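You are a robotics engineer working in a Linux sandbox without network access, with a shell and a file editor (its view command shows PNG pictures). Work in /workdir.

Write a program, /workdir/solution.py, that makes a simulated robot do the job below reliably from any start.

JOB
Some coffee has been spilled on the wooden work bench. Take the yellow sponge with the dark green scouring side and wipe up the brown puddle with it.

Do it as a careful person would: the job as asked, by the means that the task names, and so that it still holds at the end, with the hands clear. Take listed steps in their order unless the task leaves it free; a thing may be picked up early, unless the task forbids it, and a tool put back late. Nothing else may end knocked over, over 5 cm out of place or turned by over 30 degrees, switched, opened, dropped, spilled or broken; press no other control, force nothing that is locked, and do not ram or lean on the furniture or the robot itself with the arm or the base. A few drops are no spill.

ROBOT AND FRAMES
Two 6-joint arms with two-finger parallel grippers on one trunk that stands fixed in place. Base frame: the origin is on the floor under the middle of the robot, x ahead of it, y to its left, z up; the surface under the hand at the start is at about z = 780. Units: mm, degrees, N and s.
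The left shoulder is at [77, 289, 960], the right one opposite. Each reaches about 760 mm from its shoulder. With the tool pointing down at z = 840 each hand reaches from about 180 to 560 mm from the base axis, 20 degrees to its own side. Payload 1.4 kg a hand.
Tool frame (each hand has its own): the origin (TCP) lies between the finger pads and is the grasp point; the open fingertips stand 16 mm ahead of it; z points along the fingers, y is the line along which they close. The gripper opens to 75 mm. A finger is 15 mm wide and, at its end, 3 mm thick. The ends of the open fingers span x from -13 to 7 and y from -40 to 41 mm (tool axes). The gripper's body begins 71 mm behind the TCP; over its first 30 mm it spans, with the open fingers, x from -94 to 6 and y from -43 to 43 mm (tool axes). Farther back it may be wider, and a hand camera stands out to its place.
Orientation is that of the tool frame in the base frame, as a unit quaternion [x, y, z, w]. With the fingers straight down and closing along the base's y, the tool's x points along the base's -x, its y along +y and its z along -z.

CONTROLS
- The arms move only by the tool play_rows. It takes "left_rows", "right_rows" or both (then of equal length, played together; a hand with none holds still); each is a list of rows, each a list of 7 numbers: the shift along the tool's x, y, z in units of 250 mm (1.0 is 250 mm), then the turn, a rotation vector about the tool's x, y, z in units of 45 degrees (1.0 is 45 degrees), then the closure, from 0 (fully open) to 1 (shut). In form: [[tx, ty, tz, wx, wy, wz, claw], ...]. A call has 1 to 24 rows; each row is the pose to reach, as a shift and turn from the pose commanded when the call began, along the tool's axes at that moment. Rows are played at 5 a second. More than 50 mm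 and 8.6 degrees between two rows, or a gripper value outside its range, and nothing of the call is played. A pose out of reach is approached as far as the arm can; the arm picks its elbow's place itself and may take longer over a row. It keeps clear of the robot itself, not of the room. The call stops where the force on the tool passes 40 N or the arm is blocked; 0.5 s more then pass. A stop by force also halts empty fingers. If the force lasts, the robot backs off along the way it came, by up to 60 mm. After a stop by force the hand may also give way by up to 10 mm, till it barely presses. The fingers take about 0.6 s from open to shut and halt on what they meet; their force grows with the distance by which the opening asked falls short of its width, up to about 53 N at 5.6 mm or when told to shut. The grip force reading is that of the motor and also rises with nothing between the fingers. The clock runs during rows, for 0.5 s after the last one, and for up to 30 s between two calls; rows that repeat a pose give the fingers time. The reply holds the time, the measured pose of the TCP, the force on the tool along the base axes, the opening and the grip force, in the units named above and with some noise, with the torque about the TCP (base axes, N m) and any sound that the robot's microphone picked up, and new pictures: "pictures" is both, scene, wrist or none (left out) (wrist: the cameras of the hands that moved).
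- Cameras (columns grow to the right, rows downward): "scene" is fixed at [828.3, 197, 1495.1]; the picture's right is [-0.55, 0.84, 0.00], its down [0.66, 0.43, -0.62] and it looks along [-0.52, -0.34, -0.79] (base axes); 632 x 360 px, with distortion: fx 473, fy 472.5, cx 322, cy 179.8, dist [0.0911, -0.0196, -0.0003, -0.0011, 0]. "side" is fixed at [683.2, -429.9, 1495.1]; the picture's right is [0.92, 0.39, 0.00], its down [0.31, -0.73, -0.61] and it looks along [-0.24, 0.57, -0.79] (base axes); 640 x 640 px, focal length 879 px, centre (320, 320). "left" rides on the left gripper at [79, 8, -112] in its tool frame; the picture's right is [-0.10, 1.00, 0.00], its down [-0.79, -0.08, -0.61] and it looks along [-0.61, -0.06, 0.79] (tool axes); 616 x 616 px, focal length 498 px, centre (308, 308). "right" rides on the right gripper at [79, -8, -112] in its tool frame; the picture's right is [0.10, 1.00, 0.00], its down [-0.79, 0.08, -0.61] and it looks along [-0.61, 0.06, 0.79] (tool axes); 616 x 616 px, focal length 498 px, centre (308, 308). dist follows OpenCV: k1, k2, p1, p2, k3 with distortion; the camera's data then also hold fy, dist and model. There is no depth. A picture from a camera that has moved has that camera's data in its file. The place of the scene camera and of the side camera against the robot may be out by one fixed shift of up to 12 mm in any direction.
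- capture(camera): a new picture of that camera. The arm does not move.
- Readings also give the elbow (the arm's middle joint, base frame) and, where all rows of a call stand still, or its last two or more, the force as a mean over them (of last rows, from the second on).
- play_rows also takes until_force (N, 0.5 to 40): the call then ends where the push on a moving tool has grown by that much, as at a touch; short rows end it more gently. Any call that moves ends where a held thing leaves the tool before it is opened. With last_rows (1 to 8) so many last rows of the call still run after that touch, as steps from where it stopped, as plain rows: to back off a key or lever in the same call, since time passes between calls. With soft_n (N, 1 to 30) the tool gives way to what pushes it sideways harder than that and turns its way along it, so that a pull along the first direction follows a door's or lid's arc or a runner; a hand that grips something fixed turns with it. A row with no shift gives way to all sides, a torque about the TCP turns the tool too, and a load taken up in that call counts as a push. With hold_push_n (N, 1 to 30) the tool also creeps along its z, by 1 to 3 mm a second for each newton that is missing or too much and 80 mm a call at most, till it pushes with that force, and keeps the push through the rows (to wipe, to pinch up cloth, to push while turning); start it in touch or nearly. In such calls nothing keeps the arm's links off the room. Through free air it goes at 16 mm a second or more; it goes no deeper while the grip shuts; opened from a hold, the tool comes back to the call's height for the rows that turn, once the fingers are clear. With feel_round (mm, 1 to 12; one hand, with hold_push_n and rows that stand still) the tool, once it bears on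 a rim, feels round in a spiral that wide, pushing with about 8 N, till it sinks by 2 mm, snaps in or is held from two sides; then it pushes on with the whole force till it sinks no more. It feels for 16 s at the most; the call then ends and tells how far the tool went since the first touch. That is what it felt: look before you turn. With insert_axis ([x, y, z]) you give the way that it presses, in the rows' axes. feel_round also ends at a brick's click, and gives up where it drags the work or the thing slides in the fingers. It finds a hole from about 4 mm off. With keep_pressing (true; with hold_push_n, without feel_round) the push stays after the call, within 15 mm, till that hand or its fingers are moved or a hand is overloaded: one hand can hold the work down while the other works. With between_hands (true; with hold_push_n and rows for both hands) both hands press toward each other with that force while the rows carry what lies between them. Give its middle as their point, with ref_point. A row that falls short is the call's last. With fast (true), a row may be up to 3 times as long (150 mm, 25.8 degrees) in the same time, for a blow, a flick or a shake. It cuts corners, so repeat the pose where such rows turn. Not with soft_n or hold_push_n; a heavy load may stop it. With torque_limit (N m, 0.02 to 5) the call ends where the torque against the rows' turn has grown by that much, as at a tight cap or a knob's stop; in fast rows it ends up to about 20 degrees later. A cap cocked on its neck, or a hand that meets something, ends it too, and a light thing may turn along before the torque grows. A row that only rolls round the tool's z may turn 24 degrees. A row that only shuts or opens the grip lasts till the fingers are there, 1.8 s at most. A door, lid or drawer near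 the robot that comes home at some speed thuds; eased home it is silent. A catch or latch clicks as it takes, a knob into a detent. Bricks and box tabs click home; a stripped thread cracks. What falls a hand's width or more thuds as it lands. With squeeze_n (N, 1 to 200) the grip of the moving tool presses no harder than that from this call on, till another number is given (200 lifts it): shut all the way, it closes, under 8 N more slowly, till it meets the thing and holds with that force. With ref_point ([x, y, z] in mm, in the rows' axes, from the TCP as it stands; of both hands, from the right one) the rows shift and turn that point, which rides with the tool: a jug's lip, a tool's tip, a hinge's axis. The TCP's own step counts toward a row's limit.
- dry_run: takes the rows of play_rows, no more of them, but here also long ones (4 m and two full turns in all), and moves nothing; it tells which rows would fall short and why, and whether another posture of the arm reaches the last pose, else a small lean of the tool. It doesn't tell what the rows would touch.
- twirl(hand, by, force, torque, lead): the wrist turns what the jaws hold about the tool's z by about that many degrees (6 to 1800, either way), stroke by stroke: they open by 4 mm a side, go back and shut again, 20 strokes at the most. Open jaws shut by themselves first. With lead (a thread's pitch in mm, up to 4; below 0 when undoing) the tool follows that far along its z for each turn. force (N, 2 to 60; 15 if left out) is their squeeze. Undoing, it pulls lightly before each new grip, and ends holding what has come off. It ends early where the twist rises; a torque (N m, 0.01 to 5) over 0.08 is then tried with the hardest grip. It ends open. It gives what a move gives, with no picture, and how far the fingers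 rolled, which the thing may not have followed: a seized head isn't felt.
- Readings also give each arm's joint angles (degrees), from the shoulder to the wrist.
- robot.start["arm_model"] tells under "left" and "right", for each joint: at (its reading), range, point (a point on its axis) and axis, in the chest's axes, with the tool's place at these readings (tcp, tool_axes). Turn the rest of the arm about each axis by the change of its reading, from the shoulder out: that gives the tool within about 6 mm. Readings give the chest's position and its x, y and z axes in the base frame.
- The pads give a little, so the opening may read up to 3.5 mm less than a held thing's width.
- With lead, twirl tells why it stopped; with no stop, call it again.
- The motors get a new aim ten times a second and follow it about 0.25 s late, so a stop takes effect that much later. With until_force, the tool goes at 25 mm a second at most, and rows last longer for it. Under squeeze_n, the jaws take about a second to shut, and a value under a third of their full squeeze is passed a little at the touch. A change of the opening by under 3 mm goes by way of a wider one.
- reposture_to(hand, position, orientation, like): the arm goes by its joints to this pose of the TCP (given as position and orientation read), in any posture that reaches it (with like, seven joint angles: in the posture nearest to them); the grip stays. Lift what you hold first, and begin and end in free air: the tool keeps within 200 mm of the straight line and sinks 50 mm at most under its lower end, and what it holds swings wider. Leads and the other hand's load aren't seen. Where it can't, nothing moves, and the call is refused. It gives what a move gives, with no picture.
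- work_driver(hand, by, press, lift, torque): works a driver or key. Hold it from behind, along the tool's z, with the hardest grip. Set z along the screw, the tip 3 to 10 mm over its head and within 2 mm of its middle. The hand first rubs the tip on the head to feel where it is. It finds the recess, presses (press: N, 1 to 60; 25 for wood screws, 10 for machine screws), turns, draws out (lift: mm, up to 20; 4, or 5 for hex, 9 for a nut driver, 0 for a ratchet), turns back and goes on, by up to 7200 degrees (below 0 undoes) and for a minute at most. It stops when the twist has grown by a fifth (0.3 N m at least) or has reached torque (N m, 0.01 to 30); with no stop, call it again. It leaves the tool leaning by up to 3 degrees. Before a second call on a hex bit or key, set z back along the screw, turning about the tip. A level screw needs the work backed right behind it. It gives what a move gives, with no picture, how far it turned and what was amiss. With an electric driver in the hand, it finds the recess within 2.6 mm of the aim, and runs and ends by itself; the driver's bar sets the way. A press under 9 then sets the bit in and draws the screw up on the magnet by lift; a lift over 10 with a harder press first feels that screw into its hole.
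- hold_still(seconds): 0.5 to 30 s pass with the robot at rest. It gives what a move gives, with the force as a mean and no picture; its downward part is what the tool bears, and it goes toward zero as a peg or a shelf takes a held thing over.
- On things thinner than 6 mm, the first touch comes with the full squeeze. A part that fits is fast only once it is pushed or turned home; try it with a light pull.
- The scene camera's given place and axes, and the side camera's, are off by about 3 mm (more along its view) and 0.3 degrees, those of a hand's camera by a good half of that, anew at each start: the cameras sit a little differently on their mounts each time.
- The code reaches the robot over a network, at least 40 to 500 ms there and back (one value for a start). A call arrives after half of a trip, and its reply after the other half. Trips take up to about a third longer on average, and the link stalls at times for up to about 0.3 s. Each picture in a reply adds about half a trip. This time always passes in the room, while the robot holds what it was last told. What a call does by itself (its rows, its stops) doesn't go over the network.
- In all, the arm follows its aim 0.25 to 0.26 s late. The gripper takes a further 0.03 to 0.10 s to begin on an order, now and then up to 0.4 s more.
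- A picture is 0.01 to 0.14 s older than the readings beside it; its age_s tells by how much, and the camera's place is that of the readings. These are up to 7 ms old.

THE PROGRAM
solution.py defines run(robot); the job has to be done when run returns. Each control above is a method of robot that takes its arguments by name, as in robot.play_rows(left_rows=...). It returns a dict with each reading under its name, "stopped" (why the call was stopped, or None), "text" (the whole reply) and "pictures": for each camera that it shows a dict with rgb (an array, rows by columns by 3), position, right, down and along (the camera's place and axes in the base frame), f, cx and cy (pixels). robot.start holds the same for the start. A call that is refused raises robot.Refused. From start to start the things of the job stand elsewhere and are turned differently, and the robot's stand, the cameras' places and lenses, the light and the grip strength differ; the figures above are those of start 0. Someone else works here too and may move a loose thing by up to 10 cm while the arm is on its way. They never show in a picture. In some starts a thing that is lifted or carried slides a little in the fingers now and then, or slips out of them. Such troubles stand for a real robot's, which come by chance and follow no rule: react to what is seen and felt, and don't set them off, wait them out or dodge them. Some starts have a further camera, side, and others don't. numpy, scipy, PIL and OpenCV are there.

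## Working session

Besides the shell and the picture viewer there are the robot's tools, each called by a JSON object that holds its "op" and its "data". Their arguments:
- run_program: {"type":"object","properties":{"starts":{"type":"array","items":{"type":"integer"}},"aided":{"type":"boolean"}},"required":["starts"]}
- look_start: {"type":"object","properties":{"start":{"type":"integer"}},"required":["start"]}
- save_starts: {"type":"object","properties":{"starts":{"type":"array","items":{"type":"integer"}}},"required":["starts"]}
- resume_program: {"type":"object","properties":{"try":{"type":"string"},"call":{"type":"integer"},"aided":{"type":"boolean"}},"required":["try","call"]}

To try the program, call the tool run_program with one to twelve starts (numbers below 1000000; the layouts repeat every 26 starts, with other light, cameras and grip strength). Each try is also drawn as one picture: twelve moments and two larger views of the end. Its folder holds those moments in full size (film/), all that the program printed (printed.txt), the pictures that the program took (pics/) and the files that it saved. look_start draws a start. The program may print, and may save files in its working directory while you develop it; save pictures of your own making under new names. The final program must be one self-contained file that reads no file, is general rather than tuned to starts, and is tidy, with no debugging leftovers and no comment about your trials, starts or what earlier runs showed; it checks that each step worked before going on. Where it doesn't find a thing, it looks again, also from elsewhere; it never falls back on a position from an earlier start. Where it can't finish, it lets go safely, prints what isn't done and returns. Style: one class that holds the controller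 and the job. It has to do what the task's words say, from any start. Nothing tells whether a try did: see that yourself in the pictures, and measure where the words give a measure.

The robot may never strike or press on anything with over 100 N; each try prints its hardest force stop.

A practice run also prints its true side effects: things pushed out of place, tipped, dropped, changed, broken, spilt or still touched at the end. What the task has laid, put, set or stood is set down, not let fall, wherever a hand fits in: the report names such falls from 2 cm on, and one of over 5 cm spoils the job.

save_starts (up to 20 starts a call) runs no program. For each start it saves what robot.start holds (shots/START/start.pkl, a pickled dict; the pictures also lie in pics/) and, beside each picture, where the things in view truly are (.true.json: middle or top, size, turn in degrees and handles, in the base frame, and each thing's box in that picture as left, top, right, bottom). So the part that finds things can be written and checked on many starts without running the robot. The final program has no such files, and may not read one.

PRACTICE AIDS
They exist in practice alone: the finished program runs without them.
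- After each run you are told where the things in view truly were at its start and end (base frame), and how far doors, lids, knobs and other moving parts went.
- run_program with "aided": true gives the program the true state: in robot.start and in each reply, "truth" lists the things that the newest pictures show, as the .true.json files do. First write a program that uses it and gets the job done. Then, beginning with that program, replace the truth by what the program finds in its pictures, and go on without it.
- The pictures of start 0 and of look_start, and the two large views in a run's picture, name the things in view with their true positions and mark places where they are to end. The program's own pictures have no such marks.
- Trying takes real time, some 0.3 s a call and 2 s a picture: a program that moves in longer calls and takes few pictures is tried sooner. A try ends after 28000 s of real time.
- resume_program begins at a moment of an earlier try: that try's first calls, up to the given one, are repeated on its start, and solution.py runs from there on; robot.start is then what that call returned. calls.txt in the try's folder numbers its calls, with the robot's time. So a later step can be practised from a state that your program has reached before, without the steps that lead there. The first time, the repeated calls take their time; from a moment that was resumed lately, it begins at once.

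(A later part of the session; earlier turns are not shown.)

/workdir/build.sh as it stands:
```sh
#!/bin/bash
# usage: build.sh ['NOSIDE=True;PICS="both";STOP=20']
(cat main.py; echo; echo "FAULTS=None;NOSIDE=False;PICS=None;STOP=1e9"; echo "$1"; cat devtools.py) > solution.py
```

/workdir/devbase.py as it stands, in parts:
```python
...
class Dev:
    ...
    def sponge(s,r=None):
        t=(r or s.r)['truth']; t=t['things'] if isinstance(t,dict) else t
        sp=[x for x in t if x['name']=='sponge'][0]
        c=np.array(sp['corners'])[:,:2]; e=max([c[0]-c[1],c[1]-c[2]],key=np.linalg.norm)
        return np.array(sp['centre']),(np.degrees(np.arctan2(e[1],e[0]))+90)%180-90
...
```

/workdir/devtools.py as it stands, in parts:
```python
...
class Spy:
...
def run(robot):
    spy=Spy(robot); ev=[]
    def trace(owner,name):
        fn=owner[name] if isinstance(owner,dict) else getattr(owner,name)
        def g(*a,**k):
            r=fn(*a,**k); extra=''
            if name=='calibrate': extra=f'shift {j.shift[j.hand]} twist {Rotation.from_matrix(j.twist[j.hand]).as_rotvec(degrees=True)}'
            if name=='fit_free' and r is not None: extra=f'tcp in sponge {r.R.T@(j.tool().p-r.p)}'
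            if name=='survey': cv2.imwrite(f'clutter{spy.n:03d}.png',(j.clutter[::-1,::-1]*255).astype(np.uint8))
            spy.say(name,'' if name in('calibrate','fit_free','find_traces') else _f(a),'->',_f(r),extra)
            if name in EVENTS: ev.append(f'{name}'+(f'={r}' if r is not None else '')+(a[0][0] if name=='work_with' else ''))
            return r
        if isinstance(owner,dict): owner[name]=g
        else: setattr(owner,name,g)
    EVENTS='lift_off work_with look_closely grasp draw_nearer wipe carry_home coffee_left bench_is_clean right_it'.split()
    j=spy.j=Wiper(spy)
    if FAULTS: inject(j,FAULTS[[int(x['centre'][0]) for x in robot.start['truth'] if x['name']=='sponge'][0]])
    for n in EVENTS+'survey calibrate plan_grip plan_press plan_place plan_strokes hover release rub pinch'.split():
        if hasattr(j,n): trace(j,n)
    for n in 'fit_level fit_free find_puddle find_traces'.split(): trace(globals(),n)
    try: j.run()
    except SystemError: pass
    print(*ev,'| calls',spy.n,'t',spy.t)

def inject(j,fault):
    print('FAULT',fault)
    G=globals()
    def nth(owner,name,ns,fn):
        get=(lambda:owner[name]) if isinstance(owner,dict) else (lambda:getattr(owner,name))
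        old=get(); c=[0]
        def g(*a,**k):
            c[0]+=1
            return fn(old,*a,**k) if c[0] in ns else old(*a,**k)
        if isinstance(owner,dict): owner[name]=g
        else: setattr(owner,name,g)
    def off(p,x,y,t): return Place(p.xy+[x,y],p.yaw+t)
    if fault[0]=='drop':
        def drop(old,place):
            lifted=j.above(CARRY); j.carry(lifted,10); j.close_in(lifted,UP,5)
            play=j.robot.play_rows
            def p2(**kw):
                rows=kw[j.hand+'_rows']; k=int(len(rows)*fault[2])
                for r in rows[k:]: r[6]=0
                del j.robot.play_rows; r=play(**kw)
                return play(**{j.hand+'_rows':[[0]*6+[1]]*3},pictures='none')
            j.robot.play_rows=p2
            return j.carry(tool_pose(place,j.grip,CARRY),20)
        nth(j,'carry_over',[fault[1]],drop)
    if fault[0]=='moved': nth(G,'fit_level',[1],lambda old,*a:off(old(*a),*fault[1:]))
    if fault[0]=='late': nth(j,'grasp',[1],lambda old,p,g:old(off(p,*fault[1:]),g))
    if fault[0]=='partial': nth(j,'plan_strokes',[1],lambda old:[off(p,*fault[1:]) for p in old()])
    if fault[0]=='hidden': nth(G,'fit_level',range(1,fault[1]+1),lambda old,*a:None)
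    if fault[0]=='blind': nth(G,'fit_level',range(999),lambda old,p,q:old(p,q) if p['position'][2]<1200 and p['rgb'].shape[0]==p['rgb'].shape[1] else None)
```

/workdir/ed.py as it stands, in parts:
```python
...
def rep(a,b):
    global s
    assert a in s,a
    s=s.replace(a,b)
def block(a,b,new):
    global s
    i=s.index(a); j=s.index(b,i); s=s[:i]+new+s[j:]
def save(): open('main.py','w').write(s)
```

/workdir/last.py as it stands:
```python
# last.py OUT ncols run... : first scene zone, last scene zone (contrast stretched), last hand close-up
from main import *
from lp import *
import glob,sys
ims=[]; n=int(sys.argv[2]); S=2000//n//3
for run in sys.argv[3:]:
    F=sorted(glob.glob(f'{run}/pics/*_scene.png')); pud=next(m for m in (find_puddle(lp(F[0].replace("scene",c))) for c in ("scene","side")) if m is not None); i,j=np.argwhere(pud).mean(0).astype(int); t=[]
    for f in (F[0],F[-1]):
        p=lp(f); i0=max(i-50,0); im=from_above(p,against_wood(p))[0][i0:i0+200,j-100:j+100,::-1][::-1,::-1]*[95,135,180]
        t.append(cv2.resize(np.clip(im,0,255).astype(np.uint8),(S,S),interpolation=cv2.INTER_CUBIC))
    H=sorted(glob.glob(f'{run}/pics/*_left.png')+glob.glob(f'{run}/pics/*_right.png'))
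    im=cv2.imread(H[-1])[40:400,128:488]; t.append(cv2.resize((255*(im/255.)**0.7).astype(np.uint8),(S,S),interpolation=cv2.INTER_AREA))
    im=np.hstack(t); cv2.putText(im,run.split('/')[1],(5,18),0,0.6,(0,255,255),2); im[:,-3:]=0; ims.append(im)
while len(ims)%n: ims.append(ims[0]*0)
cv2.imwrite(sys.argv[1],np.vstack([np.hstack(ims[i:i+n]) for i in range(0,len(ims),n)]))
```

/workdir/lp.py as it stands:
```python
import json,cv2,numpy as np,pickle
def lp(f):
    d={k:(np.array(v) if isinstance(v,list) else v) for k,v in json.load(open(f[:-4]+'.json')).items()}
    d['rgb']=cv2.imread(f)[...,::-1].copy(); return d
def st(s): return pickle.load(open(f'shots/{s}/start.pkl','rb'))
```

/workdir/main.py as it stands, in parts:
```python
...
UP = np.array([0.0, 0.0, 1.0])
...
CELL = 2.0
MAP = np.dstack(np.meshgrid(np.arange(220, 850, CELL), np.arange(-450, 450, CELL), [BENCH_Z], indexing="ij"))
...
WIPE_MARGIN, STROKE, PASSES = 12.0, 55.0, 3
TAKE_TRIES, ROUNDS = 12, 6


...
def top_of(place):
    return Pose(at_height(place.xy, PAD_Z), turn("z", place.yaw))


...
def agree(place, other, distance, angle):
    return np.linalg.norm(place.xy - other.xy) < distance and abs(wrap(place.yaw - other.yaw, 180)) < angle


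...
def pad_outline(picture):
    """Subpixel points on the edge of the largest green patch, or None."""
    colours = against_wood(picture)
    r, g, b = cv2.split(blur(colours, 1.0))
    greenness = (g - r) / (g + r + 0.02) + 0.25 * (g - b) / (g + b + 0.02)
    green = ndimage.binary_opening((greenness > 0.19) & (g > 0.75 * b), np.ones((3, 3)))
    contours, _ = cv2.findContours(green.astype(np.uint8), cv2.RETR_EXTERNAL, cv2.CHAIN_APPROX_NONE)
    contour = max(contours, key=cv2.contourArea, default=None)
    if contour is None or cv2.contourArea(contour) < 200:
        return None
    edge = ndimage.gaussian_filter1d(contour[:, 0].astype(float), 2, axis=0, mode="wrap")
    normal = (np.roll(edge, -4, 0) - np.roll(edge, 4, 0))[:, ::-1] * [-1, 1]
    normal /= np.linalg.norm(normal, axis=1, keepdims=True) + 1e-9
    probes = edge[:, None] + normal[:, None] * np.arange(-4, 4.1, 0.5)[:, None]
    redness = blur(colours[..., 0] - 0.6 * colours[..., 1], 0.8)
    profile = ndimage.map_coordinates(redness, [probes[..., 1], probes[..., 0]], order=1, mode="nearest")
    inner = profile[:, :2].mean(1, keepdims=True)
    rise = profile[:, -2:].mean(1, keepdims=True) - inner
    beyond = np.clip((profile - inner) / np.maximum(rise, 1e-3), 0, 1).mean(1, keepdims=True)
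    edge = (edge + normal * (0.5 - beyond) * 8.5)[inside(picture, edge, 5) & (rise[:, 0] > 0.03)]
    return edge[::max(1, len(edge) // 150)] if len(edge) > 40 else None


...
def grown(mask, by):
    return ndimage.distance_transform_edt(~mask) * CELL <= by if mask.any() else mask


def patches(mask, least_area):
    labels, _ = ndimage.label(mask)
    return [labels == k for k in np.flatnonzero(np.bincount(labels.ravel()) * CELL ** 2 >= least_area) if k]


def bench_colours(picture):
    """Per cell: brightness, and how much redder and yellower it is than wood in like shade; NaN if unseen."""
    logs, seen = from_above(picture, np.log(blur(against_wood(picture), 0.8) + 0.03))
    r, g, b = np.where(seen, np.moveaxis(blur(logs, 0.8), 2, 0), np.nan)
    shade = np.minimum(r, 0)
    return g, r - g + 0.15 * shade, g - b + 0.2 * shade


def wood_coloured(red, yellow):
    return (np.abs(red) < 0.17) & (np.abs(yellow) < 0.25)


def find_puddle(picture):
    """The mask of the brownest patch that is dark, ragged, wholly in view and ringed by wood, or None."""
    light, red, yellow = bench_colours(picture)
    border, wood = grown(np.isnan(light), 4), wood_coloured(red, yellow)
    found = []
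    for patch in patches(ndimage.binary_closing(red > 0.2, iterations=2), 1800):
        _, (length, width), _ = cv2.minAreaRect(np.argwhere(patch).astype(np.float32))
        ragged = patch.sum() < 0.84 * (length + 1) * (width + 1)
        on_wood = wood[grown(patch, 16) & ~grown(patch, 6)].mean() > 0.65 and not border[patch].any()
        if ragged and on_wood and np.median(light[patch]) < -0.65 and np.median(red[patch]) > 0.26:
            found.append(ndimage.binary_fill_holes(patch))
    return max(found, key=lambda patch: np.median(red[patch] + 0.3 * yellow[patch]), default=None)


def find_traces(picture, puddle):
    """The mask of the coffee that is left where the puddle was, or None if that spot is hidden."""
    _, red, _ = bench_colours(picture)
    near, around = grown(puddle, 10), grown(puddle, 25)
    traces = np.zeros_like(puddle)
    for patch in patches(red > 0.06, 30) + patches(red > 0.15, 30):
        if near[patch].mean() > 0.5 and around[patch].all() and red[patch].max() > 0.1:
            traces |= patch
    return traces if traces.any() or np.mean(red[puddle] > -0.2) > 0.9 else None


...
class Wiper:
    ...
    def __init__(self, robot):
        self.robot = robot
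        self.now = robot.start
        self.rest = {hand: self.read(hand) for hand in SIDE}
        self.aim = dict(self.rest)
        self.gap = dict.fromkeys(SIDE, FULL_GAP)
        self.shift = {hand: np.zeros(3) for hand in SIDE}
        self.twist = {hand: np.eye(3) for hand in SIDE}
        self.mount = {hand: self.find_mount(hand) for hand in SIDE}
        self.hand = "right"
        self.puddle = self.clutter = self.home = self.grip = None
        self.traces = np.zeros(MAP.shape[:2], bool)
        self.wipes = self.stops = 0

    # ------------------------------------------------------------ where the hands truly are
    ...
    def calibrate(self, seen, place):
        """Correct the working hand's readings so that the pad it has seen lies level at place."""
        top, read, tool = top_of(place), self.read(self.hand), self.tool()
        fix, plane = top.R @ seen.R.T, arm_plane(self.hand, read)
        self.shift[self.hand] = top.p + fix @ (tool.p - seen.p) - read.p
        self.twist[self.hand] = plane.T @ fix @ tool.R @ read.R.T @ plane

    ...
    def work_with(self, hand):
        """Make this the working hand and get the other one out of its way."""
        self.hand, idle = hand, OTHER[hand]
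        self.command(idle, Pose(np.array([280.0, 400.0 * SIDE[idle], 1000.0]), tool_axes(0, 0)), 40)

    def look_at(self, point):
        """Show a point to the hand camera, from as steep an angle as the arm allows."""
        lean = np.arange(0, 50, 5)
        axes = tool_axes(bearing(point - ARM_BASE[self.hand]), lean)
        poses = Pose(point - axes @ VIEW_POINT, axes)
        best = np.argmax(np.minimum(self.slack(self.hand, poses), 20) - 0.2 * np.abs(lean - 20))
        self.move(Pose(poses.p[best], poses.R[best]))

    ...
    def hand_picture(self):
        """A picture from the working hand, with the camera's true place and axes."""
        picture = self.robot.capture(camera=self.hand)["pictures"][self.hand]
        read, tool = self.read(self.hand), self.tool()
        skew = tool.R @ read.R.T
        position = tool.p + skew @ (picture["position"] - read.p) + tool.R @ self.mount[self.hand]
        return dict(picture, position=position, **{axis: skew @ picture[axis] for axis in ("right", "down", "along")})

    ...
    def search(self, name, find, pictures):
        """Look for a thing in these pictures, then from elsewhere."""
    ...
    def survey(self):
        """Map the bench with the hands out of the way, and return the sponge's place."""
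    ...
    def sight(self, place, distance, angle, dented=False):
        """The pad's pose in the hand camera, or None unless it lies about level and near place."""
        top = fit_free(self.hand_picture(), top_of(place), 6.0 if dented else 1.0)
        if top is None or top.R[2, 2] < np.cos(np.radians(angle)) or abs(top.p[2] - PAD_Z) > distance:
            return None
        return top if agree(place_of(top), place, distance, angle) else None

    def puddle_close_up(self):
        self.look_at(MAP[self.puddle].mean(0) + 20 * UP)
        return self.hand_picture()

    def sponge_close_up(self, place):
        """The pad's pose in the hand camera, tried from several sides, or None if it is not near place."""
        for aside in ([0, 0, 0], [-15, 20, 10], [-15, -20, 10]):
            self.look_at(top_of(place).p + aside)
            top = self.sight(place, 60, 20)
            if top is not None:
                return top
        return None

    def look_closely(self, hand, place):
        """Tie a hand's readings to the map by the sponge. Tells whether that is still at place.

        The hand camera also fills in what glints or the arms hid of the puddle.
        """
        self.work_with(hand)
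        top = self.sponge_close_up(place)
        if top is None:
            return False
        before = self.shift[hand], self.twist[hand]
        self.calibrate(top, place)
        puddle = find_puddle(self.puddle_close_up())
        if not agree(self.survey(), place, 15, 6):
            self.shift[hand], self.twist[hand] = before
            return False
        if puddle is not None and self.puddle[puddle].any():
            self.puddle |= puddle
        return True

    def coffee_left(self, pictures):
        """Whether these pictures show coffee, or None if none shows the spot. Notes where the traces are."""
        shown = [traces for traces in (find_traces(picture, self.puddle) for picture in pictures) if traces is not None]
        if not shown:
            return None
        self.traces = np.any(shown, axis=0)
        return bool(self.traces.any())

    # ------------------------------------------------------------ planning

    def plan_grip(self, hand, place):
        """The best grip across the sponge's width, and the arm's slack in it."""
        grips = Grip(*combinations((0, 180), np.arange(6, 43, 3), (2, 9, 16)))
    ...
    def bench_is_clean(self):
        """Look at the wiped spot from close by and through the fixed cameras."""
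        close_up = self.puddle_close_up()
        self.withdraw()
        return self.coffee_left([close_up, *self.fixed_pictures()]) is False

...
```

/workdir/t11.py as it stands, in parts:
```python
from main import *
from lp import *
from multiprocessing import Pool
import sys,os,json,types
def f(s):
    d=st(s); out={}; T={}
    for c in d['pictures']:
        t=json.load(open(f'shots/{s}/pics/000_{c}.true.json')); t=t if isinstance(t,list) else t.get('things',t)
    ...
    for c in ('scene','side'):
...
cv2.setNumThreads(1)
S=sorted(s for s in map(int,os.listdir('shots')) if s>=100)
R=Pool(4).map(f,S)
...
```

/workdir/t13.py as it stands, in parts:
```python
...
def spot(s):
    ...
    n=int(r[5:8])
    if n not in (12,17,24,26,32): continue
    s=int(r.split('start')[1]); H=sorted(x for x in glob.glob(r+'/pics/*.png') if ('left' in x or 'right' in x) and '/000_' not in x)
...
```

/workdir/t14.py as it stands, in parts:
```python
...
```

```bash
cd /workdir && cat > e35.py <<'EOF'
from ed import *
rep("cv2.contourArea(contour) < 200","cv2.contourArea(contour) < 120")
rep("if len(edge) > 40 else None","if len(edge) > 25 else None")
block('''def find_puddle(picture):''','''def find_traces''','''def puddle_shaped(patch):
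    _, (length, width), _ = cv2.minAreaRect(np.argwhere(patch).astype(np.float32))
    return min(length, width) * CELL > 40 and patch.sum() < 0.81 * (length + 1) * (width + 1)


def find_puddle(picture, spot=None):
    """The mask of the brownest patch that is dark, ragged, well in view and ringed by wood, or None.

    If the mask of a spot is given, only patches that meet it count.
    """
    light, red, yellow = bench_colours(picture)
    rays = picture["position"] - MAP
    poorly_seen = grown(np.isnan(light), 4) | (rays[..., 2] < 0.4 * np.linalg.norm(rays, axis=2))
    wood = wood_coloured(red, yellow)
    found = []
    for patch in patches(ndimage.binary_closing(red > 0.2, iterations=2), 1800):
        if poorly_seen[patch].any() or (spot is not None and not spot[patch].any()):
            continue
        on_wood = wood[grown(patch, 16) & ~grown(patch, 6)].mean() > 0.65
        if puddle_shaped(patch) and on_wood and np.median(light[patch]) < -0.65 and np.median(red[patch]) > 0.26:
            found.append(ndimage.binary_fill_holes(patch))
    return max(found, key=lambda patch: np.median(red[patch] + 0.3 * yellow[patch]), default=None)


''')
block('''    def puddle_close_up(self):''','''    def coffee_left(self''','''    def sponge_close_up(self, place):
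        """The pad's pose in the hand camera, tried from several sides, or None if it is not near place."""
        for aside in VIEW_SHIFTS:
            self.look_at(top_of(place).p + aside)
            top = self.sight(place, 60, 20)
            if top is not None:
                return top
        return None

    def puddle_close_ups(self):
        for aside in VIEW_SHIFTS:
            self.look_at(MAP[self.puddle].mean(0) + 20 * UP + 2 * aside)
            yield self.hand_picture()

    def confirm_puddle(self):
        """Tells whether a second look finds the puddle at the same spot; if not, the newer finding counts.

        From close by, this also fills in what glints or the arms hid of it.
        """
        for picture in self.puddle_close_ups():
            puddle = find_puddle(picture, self.puddle)
            if puddle is not None:
                break
        else:
            puddle = self.search("puddle", find_puddle, [])
        same = self.puddle[puddle].any()
        self.puddle = self.puddle | puddle if same else puddle
        return same

    def look_closely(self, hand, place):
        """Tie a hand's readings to the map by the sponge. Tells whether sponge and puddle are where the map says."""
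        self.work_with(hand)
        top = self.sponge_close_up(place)
        if top is None:
            return False
        before = self.shift[hand], self.twist[hand]
        self.calibrate(top, place)
        if not agree(self.survey(), place, 15, 6):
            self.shift[hand], self.twist[hand] = before
            return False
        if not self.confirmed:
            self.work_with(hand)
            self.confirmed = self.confirm_puddle()
        return self.confirmed

''')
rep("close_up = self.puddle_close_up()","close_up = next(self.puddle_close_ups())")
rep("        self.wipes = self.stops = 0\n","        self.confirmed = False\n        self.wipes = self.stops = 0\n")
rep("TAKE_TRIES, ROUNDS = 12, 6\n","VIEW_SHIFTS = np.array([[0.0, 0.0, 0.0], [-15.0, 20.0, 10.0], [-15.0, -20.0, 10.0]])\nTAKE_TRIES, ROUNDS = 12, 6\n")
save()
EOF
python e35.py && awk 'length>120{print FILENAME": "FNR": "length}' main.py; sed -i 's/if s>=100//' t11.py; python t11.py | cut -c1-110; sed -i 's/(12,17,24,26,32)/(17,24,26,29,30,31,32)/' t13.py; python t13.py; python t14.py | head -2 | cut -c1-900
sed -i "s/'lift_off work_with look_closely/'confirm_puddle look_closely/; s/lambda old,p,q:old(p,q)/lambda old,p:old(p)/" devtools.py
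cat >> devtools.py <<'EOF'
    if fault[0]=='falsepuddle': nth(G,'find_puddle',[1],lambda old,p:np.roll(old(p),(55,-55),(0,1)))
    if fault[0]=='glint': nth(G,'find_puddle',fault[1],lambda old,*a:None)
EOF
./build.sh 'NOSIDE=True;PASSES=1;import collections;FAULTS=collections.defaultdict(lambda:("none",),{589:("falsepuddle",),579:("glint",[2,3,4]),548:("blind",),537:("drop",1,0.6)})'
```

```text
180 without side 0
12 12 {'scene': ((3740, 4, 1), 5), 'side': ((4584, 6, -2), 5)}
55 3 {'scene': (None, 6), 'side': ((4700, 4, 3), 3)}
77 25 {'scene': ((4604, 3, -5), 7), 'side': (None, 11)}
84 6 {'scene': ((4468, 4, 6), 4), 'side': (None, 10)}
62543 13 {'scene': ((3868, 1, 0), 6), 'side': ((4300, -8, -2), 13)}
195317 5 {'scene': ((2604, 13, 7), 10), 'side': ((4496, 3, -3), 4)}
199226 14 {'scene': ((4556, 5, 2), 3), 'side': (None, 4)}
330692 24 {'scene': ((4304, 0, 0), 5), 'side': (None, 1)}
426638 4 {'scene': ((2256, -5, -3), 6), 'side': ((4616, 1, -10), 14)}
537898 10 {'scene': ((4512, 0, -8), 10), 'side': ((3896, 7, -3), 3)}
616017 25 {'scene': ((4600, 9, 3), 6), 'side': ((1868, -7, -2), 6)}
660579 23 {'scene': ((3888, -3, -7), 8), 'side': ((4488, -1, 3), 4)}
831596 12 {'scene': ((4488, -4, -5), 9), 'side': (None, 1)}
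[ 6.5 13.  19. ]
[(('after', 'none'), 66), (('after', 'true'), 1), (('close', 'true'), 67), (('left', 'none'), 79), (('left', 'true'), 101), (('other', 'none'), 67), (('right', 'none'), 27), (('right', 'true'), 153), (('scene', 'none'), 1), (('scene', 'true'), 179), (('side', 'none'), 5), (('side', 'true'), 175)]
[('runs/031_start74/pics/008_right.png', (11.777515819619376, 2632)), ('runs/026_start9326/pics/008_right.png', (19.069090240691647, 3352)), ('runs/024_start74/pics/008_right.png', (13.737025716832763, 2576)), ('runs/032_start349187/pics/008_right.png', (14.524113882837486, 3500)), ('runs/026_start3298/pics/008_right.png', (14.030894244888197, 2928)), ('runs/017_start74/pics/007_right.png', (11.436282695754457, 2784)), ('runs/029_start74/pics/008_right.png', (13.468338523296966, 2560))]
```

{"op": "run_program", "data": {"starts": [195317,426638,55,758221,42,349187,37009], "aided": true}}

```text
start 195317: the program ran to its end; ended at 88 s after 63 calls; force stops 0; side effects: none; picture: runs/039_start195317/film.png
truly, at the start (base frame, mm): sponge middle [618.0, -50.0, 796.0]; resin gimbal plate middle [494.0, 370.0, 790.0], turned -70.0 degrees; sanding block middle [575.0, -205.0, 795.0], turned -28.0 degrees; box of nitrile gloves middle [624.0, 380.0, 813.0], turned -90.0 degrees; printed cover middle [600.0, -330.0, 787.0], turned -98.0 degrees; printed bracket middle [575.0, -455.0, 793.0], turned -75.0 degrees
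truly, at the end (base frame, mm): sponge middle [618.0, -51.0, 796.0]; resin gimbal plate middle [494.0, 370.0, 790.0], turned -70.0 degrees; sanding block middle [575.0, -205.0, 795.0], turned -28.0 degrees; box of nitrile gloves middle [624.0, 380.0, 813.0], turned -90.0 degrees; printed cover middle [600.0, -330.0, 787.0], turned -98.0 degrees; printed bracket middle [575.0, -455.0, 793.0], turned -75.0 degrees
truly, parts that move: bench scale tare button slides from 0 (shut) to 2 (open) mm: -0 at the start, -0 to -0 on the way, -0 at the end; charger mode dial turns from 0 (shut) to 180 (open) degrees: 0 at the start, 0 to 0 on the way, 0 at the end
FAULT ('none',)
The coffee is wiped up.
confirm_puddle=True look_closely=True grasp=True wipe=True carry_home=True coffee_left coffee_left=False bench_is_clean=True | calls 63 t 87.5

start 426638: the program ran to its end; ended at 159 s after 115 calls; force stops 0; side effects: none; picture: runs/039_start426638/film.png
truly, at the start (base frame, mm): sponge middle [698.0, -59.0, 796.0]; sanding block middle [525.0, -155.0, 795.0], turned -28.0 degrees; printed cover middle [550.0, -280.0, 787.0], turned -98.0 degrees; build plate middle [535.0, 200.0, 783.0], turned -90.0 degrees; printed bracket middle [525.0, -405.0, 793.0], turned -75.0 degrees; resin gimbal plate middle [431.0, 420.0, 790.0], turned -70.0 degrees
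truly, at the end (base frame, mm): sponge middle [598.0, -62.0, 796.0]; sanding block middle [525.0, -155.0, 795.0], turned -28.0 degrees; printed cover middle [550.0, -280.0, 787.0], turned -98.0 degrees; build plate middle [535.0, 200.0, 783.0], turned -90.0 degrees; printed bracket middle [525.0, -405.0, 793.0], turned -75.0 degrees; resin gimbal plate middle [431.0, 420.0, 790.0], turned -70.0 degrees
truly, parts that move: bench scale tare button slides from 0 (shut) to 2 (open) mm: -0 at the start, -0 to -0 on the way, -0 at the end; charger start button slides from 0 (shut) to 2 (open) mm: -0 at the start, -0 to -0 on the way, -0 at the end; charger mode dial turns from 0 (shut) to 180 (open) degrees: 0 at the start, 0 to 0 on the way, 0 at the end
FAULT ('none',)
The coffee is wiped up.
confirm_puddle=True look_closely=True draw_nearer look_closely=True draw_nearer look_closely=True grasp=True wipe=True carry_home=True coffee_left=False coffee_left=False bench_is_clean=True | calls 115 t 158.1

start 55: the program ran to its end; ended at 104 s after 62 calls; force stops 0; side effects: none; picture: runs/039_start55/film.png
truly, at the start (base frame, mm): sponge middle [634.0, -41.0, 796.0]; build plate middle [491.0, 200.0, 783.0], turned -90.0 degrees; sanding block middle [525.0, -155.0, 795.0], turned -28.0 degrees; resin gimbal plate middle [387.0, 420.0, 790.0], turned -70.0 degrees; printed cover middle [550.0, -280.0, 787.0], turned -98.0 degrees; box of nitrile gloves middle [517.0, 430.0, 813.0], turned -90.0 degrees; printed bracket middle [525.0, -405.0, 793.0], turned -75.0 degrees; bench scale tare button middle [681.0, 35.0, 799.0], slid to -0.0 (shut 0.0, open 2.0); glue stick middle [707.0, 265.0, 828.0], turned -90.0 degrees
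truly, at the end (base frame, mm): sponge middle [637.0, -41.0, 796.0]; build plate middle [491.0, 200.0, 783.0], turned -90.0 degrees; sanding block middle [525.0, -155.0, 795.0], turned -28.0 degrees; resin gimbal plate middle [387.0, 420.0, 790.0], turned -70.0 degrees; printed cover middle [550.0, -280.0, 787.0], turned -98.0 degrees; box of nitrile gloves middle [517.0, 430.0, 813.0], turned -90.0 degrees; printed bracket middle [525.0, -405.0, 793.0], turned -75.0 degrees; bench scale tare button middle [681.0, 35.0, 799.0], slid to -0.0 (shut 0.0, open 2.0); glue stick middle [707.0, 265.0, 828.0], turned -90.0 degrees
truly, parts that move: bench scale tare button slides from 0 (shut) to 2 (open) mm: -0 at the start, -0 to -0 on the way, -0 at the end; charger start button slides from 0 (shut) to 2 (open) mm: -0 at the start, -0 to -0 on the way, -0 at the end; charger mode dial turns from 0 (shut) to 180 (open) degrees: 0 at the start, 0 to 0 on the way, 0 at the end
FAULT ('none',)
The coffee is wiped up.
confirm_puddle=True look_closely=True grasp=True wipe=True carry_home=True coffee_left=False coffee_left=False bench_is_clean=True | calls 62 t 102.7

start 758221: the program ran to its end; ended at 99 s after 78 calls; force stops 0; side effects: none; picture: runs/039_start758221/film.png
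truly, at the start (base frame, mm): sponge middle [589.0, -2.0, 796.0]; sanding block middle [525.0, -155.0, 795.0], turned -28.0 degrees; printed cover middle [550.0, -280.0, 787.0], turned -98.0 degrees; printed bracket middle [525.0, -405.0, 793.0], turned -75.0 degrees; build plate middle [574.0, 242.0, 783.0], turned -90.0 degrees; printed bracket middle [610.0, -450.0, 793.0], turned -35.0 degrees; support offcut middle [510.0, -545.0, 784.0], turned 20.0 degrees; resin gimbal plate middle [470.0, 462.0, 790.0], turned -70.0 degrees
truly, at the end (base frame, mm): sponge middle [593.0, -2.0, 796.0]; sanding block middle [525.0, -155.0, 795.0], turned -28.0 degrees; printed cover middle [550.0, -280.0, 787.0], turned -98.0 degrees; printed bracket middle [525.0, -405.0, 793.0], turned -75.0 degrees; build plate middle [574.0, 242.0, 783.0], turned -90.0 degrees; printed bracket middle [610.0, -450.0, 793.0], turned -35.0 degrees; support offcut middle [510.0, -545.0, 784.0], turned 20.0 degrees; resin gimbal plate middle [470.0, 462.0, 790.0], turned -70.0 degrees
truly, parts that move: bench scale tare button slides from 0 (shut) to 2 (open) mm: -0 at the start, -0 to -0 on the way, -0 at the end; charger mode dial turns from 0 (shut) to 180 (open) degrees: 0 at the start, 0 to 0 on the way, 0 at the end; charger start button slides from 0 (shut) to 2 (open) mm: -0 at the start, -0 to -0 on the way, -0 at the end
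FAULT ('falsepuddle',)
The coffee is wiped up.
confirm_puddle=False look_closely=False confirm_puddle=True look_closely=True grasp=True wipe=True carry_home=True coffee_left coffee_left=False bench_is_clean=True | calls 78 t 98.9

start 42: the program ran to its end; ended at 108 s after 67 calls; force stops 0; side effects: none; picture: runs/039_start42/film.png
truly, at the start (base frame, mm): sponge middle [579.0, -45.0, 796.0]; sanding block middle [525.0, -155.0, 795.0], turned -28.0 degrees; printed cover middle [550.0, -280.0, 787.0], turned -98.0 degrees; build plate middle [531.0, 200.0, 783.0], turned -90.0 degrees; printed bracket middle [525.0, -405.0, 793.0], turned -75.0 degrees; resin gimbal plate middle [427.0, 420.0, 790.0], turned -70.0 degrees; printed bracket middle [610.0, -450.0, 793.0], turned -35.0 degrees; box of nitrile gloves middle [557.0, 430.0, 813.0], turned -90.0 degrees; bench scale tare button middle [721.0, 35.0, 799.0], slid to -0.0 (shut 0.0, open 2.0)
truly, at the end (base frame, mm): sponge middle [579.0, -42.0, 796.0]; sanding block middle [525.0, -155.0, 795.0], turned -28.0 degrees; printed cover middle [550.0, -280.0, 787.0], turned -98.0 degrees; build plate middle [531.0, 200.0, 783.0], turned -90.0 degrees; printed bracket middle [525.0, -405.0, 793.0], turned -75.0 degrees; resin gimbal plate middle [427.0, 420.0, 790.0], turned -70.0 degrees; printed bracket middle [610.0, -450.0, 793.0], turned -35.0 degrees; box of nitrile gloves middle [557.0, 430.0, 813.0], turned -90.0 degrees; bench scale tare button middle [721.0, 35.0, 799.0], slid to -0.0 (shut 0.0, open 2.0)
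truly, parts that move: bench scale tare button slides from 0 (shut) to 2 (open) mm: -0 at the start, -0 to -0 on the way, -0 at the end; charger mode dial turns from 0 (shut) to 180 (open) degrees: 0 at the start, 0 to 0 on the way, 0 at the end; charger start button slides from 0 (shut) to 2 (open) mm: -0 at the start, -0 to -0 on the way, -0 at the end
FAULT ('glint', [2, 3, 4])
The coffee is wiped up.
confirm_puddle=True look_closely=True grasp=True wipe=True carry_home=True coffee_left=False coffee_left=False bench_is_clean=True | calls 67 t 106.3

start 349187: the program ran to its end; ended at 147 s after 92 calls; force stops 0; side effects: none; picture: runs/039_start349187/film.png
truly, at the start (base frame, mm): sponge middle [548.0, -46.0, 796.0]; resin gimbal plate middle [413.0, 370.0, 790.0], turned -70.0 degrees; sanding block middle [525.0, -205.0, 795.0], turned -28.0 degrees; printed cover middle [550.0, -330.0, 787.0], turned -98.0 degrees; box of nitrile gloves middle [543.0, 380.0, 813.0], turned -90.0 degrees; printed bracket middle [525.0, -455.0, 793.0], turned -75.0 degrees; build plate middle [517.0, 150.0, 783.0], turned -90.0 degrees; wash tub middle [683.0, 370.0, 825.0], turned -90.0 degrees; printed bracket middle [610.0, -500.0, 793.0], turned -35.0 degrees
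truly, at the end (base frame, mm): sponge middle [551.0, -64.0, 796.0]; resin gimbal plate middle [413.0, 370.0, 790.0], turned -70.0 degrees; sanding block middle [525.0, -205.0, 795.0], turned -28.0 degrees; printed cover middle [550.0, -330.0, 787.0], turned -98.0 degrees; box of nitrile gloves middle [543.0, 380.0, 813.0], turned -90.0 degrees; printed bracket middle [525.0, -455.0, 793.0], turned -75.0 degrees; build plate middle [517.0, 150.0, 783.0], turned -90.0 degrees; printed bracket middle [610.0, -500.0, 793.0], turned -35.0 degrees
truly, parts that move: bench scale tare button slides from 0 (shut) to 2 (open) mm: -0 at the start, -0 to -0 on the way, -0 at the end; charger start button slides from 0 (shut) to 2 (open) mm: -0 at the start, -0 to -0 on the way, -0 at the end; charger mode dial turns from 0 (shut) to 180 (open) degrees: 0 at the start, 0 to 0 on the way, 0 at the end
FAULT ('blind',)
The coffee is wiped up.
The sponge was let go, but it is not seen to lie flat on the bench.
confirm_puddle=True look_closely=True grasp=True wipe=True carry_home=True coffee_left=False coffee_left=False bench_is_clean=True | calls 92 t 145.5

start 37009: the program ran to its end; ended at 134 s after 87 calls; force stops 0; side effects: none; picture: runs/039_start37009/film.png
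truly, at the start (base frame, mm): sponge middle [537.0, -42.0, 796.0]; sanding block middle [525.0, -155.0, 795.0], turned -28.0 degrees; build plate middle [490.0, 200.0, 783.0], turned -90.0 degrees; printed cover middle [550.0, -280.0, 787.0], turned -98.0 degrees; printed bracket middle [525.0, -405.0, 793.0], turned -75.0 degrees; resin gimbal plate middle [386.0, 420.0, 790.0], turned -70.0 degrees; bench scale tare button middle [680.0, 35.0, 799.0], slid to -0.0 (shut 0.0, open 2.0)
truly, at the end (base frame, mm): sponge middle [534.0, -40.0, 796.0]; sanding block middle [525.0, -155.0, 795.0], turned -28.0 degrees; build plate middle [490.0, 200.0, 783.0], turned -90.0 degrees; printed cover middle [550.0, -280.0, 787.0], turned -98.0 degrees; printed bracket middle [525.0, -405.0, 793.0], turned -75.0 degrees; resin gimbal plate middle [386.0, 420.0, 790.0], turned -70.0 degrees; bench scale tare button middle [680.0, 35.0, 799.0], slid to -0.0 (shut 0.0, open 2.0)
truly, parts that move: bench scale tare button slides from 0 (shut) to 2 (open) mm: -0 at the start, -0 to -0 on the way, -0 at the end; charger start button slides from 0 (shut) to 2 (open) mm: -0 at the start, -0 to -0 on the way, -0 at the end; charger mode dial turns from 0 (shut) to 180 (open) degrees: 0 at the start, 0 to 0 on the way, 0 at the end
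FAULT ('drop', 1, 0.6)
The coffee is wiped up.
confirm_puddle=True look_closely=True grasp=True wipe=False carry_home=False look_closely=True grasp=True wipe=True carry_home=True coffee_left=False coffee_left=False bench_is_clean=True | calls 87 t 132.7
```

```bash
cd /workdir && cp main.py solution.py && cp main.py main_v7.py; python wst.py runs/035_* | cut -c1-150; python last.py pics/v8.png 3 runs/035_*
```

```text
Traceback (most recent call last):
  File "/workdir/wst.py", line 3, in <module>
    L=open(run+'/dbg.txt').read().split('\n'); on=False; V=[]; tw=''; H=[]; P=[]; lo=[]
      ~~~~^^^^^^^^^^^^^^^^
FileNotFoundError: [Errno 2] No such file or directory: 'runs/035_*/dbg.txt'
Traceback (most recent call last):
  File "/workdir/last.py", line 7, in <module>
    F=sorted(glob.glob(f'{run}/pics/*_scene.png')); pud=next(m for m in (find_puddle(lp(F[0].replace("scene",c))) for c in ("scene","side")) if m is not None); i,j=np.argwhere(pud).mean(0).astype(int); t=[]
                                                        ~~~~^^^^^^^^^^^^^^^^^^^^^^^^^^^^^^^^^^^^^^^^^^^^^^^^^^^^^^^^^^^^^^^^^^^^^^^^^^^^^^^^^^^^^^^^^^^^^^^^^^
  File "/workdir/last.py", line 7, in <genexpr>
    F=sorted(glob.glob(f'{run}/pics/*_scene.png')); pud=next(m for m in (find_puddle(lp(F[0].replace("scene",c))) for c in ("scene","side")) if m is not None); i,j=np.argwhere(pud).mean(0).astype(int); t=[]
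                                                                        ^^^^^^^^^^^^^^^^^^^^^^^^^^^^^^^^^^^^^^^^^^^^^^^^^^^^^^^^^^^^^^^^^^^^
  File "/workdir/last.py", line 7, in <genexpr>
    F=sorted(glob.glob(f'{run}/pics/*_scene.png')); pud=next(m for m in (find_puddle(lp(F[0].replace("scene",c))) for c in ("scene","side")) if m is not None); i,j=np.argwhere(pud).mean(0).astype(int); t=[]
                                                                                        ~^^^
IndexError: list index out of range
```

```bash
cd /workdir && python wst.py runs/039_* | cut -c1-120; python last.py pics/v8.png 3 runs/039_*; cmp main.py solution.py && python -c "
import random,os
random.seed(77)
used={int(r.split('start')[1]) for r in os.listdir('runs') if 'start' in r}|set(map(int,os.listdir('shots')))
L=list(range(26)); random.shuffle(L)
S=[26*random.randrange(10,38000)+l for l in L]; assert not used&set(S); print(S)"
```

```text
039_start195317 12 h -16.0 Fz [0.6 1.5 3.6] pinch ['53.5', '48.8'] gap 48.3 48.8 stops 0
039_start349187 12 h -16.0 Fz [-0.6  1.7  2. ] pinch ['57.0', '54.2', '51.2'] gap 47.9 51.1 stops 0
039_start37009 15 h -16.0 Fz [1.5 3.  4.5] pinch ['53.9', '52.0', '47.9'] ['55.8', '52.1', '49.3'] gap 49.0 49.0 stops 0
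039_start42 13 h -16.0 Fz [0.3 2.7 2.8] pinch ['56.1', '53.2', '49.5'] gap 46.2 46.2 stops 0
039_start426638 15 h -16.0 Fz [1.  3.2 4.5] pinch ['55.2', '50.3'] gap 50.3 50.3 stops 0
039_start55 14 h -16.0 Fz [0.8 3.8 4.1] pinch ['56.4', '52.8', '50.0'] gap 46.7 46.7 stops 0
039_start758221 14 h -16.0 Fz [0.5 3.6 4. ] pinch ['53.3', '50.3'] gap 43.3 43.3 stops 0
[548030, 200127, 148809, 939113, 443890, 910124, 800515, 349534, 384656, 326889, 122720, 138204, 341263, 954639, 745990, 918246, 130281, 170393, 361565, 560641, 149808, 161987, 983248, 786172, 135442, 916941]
```

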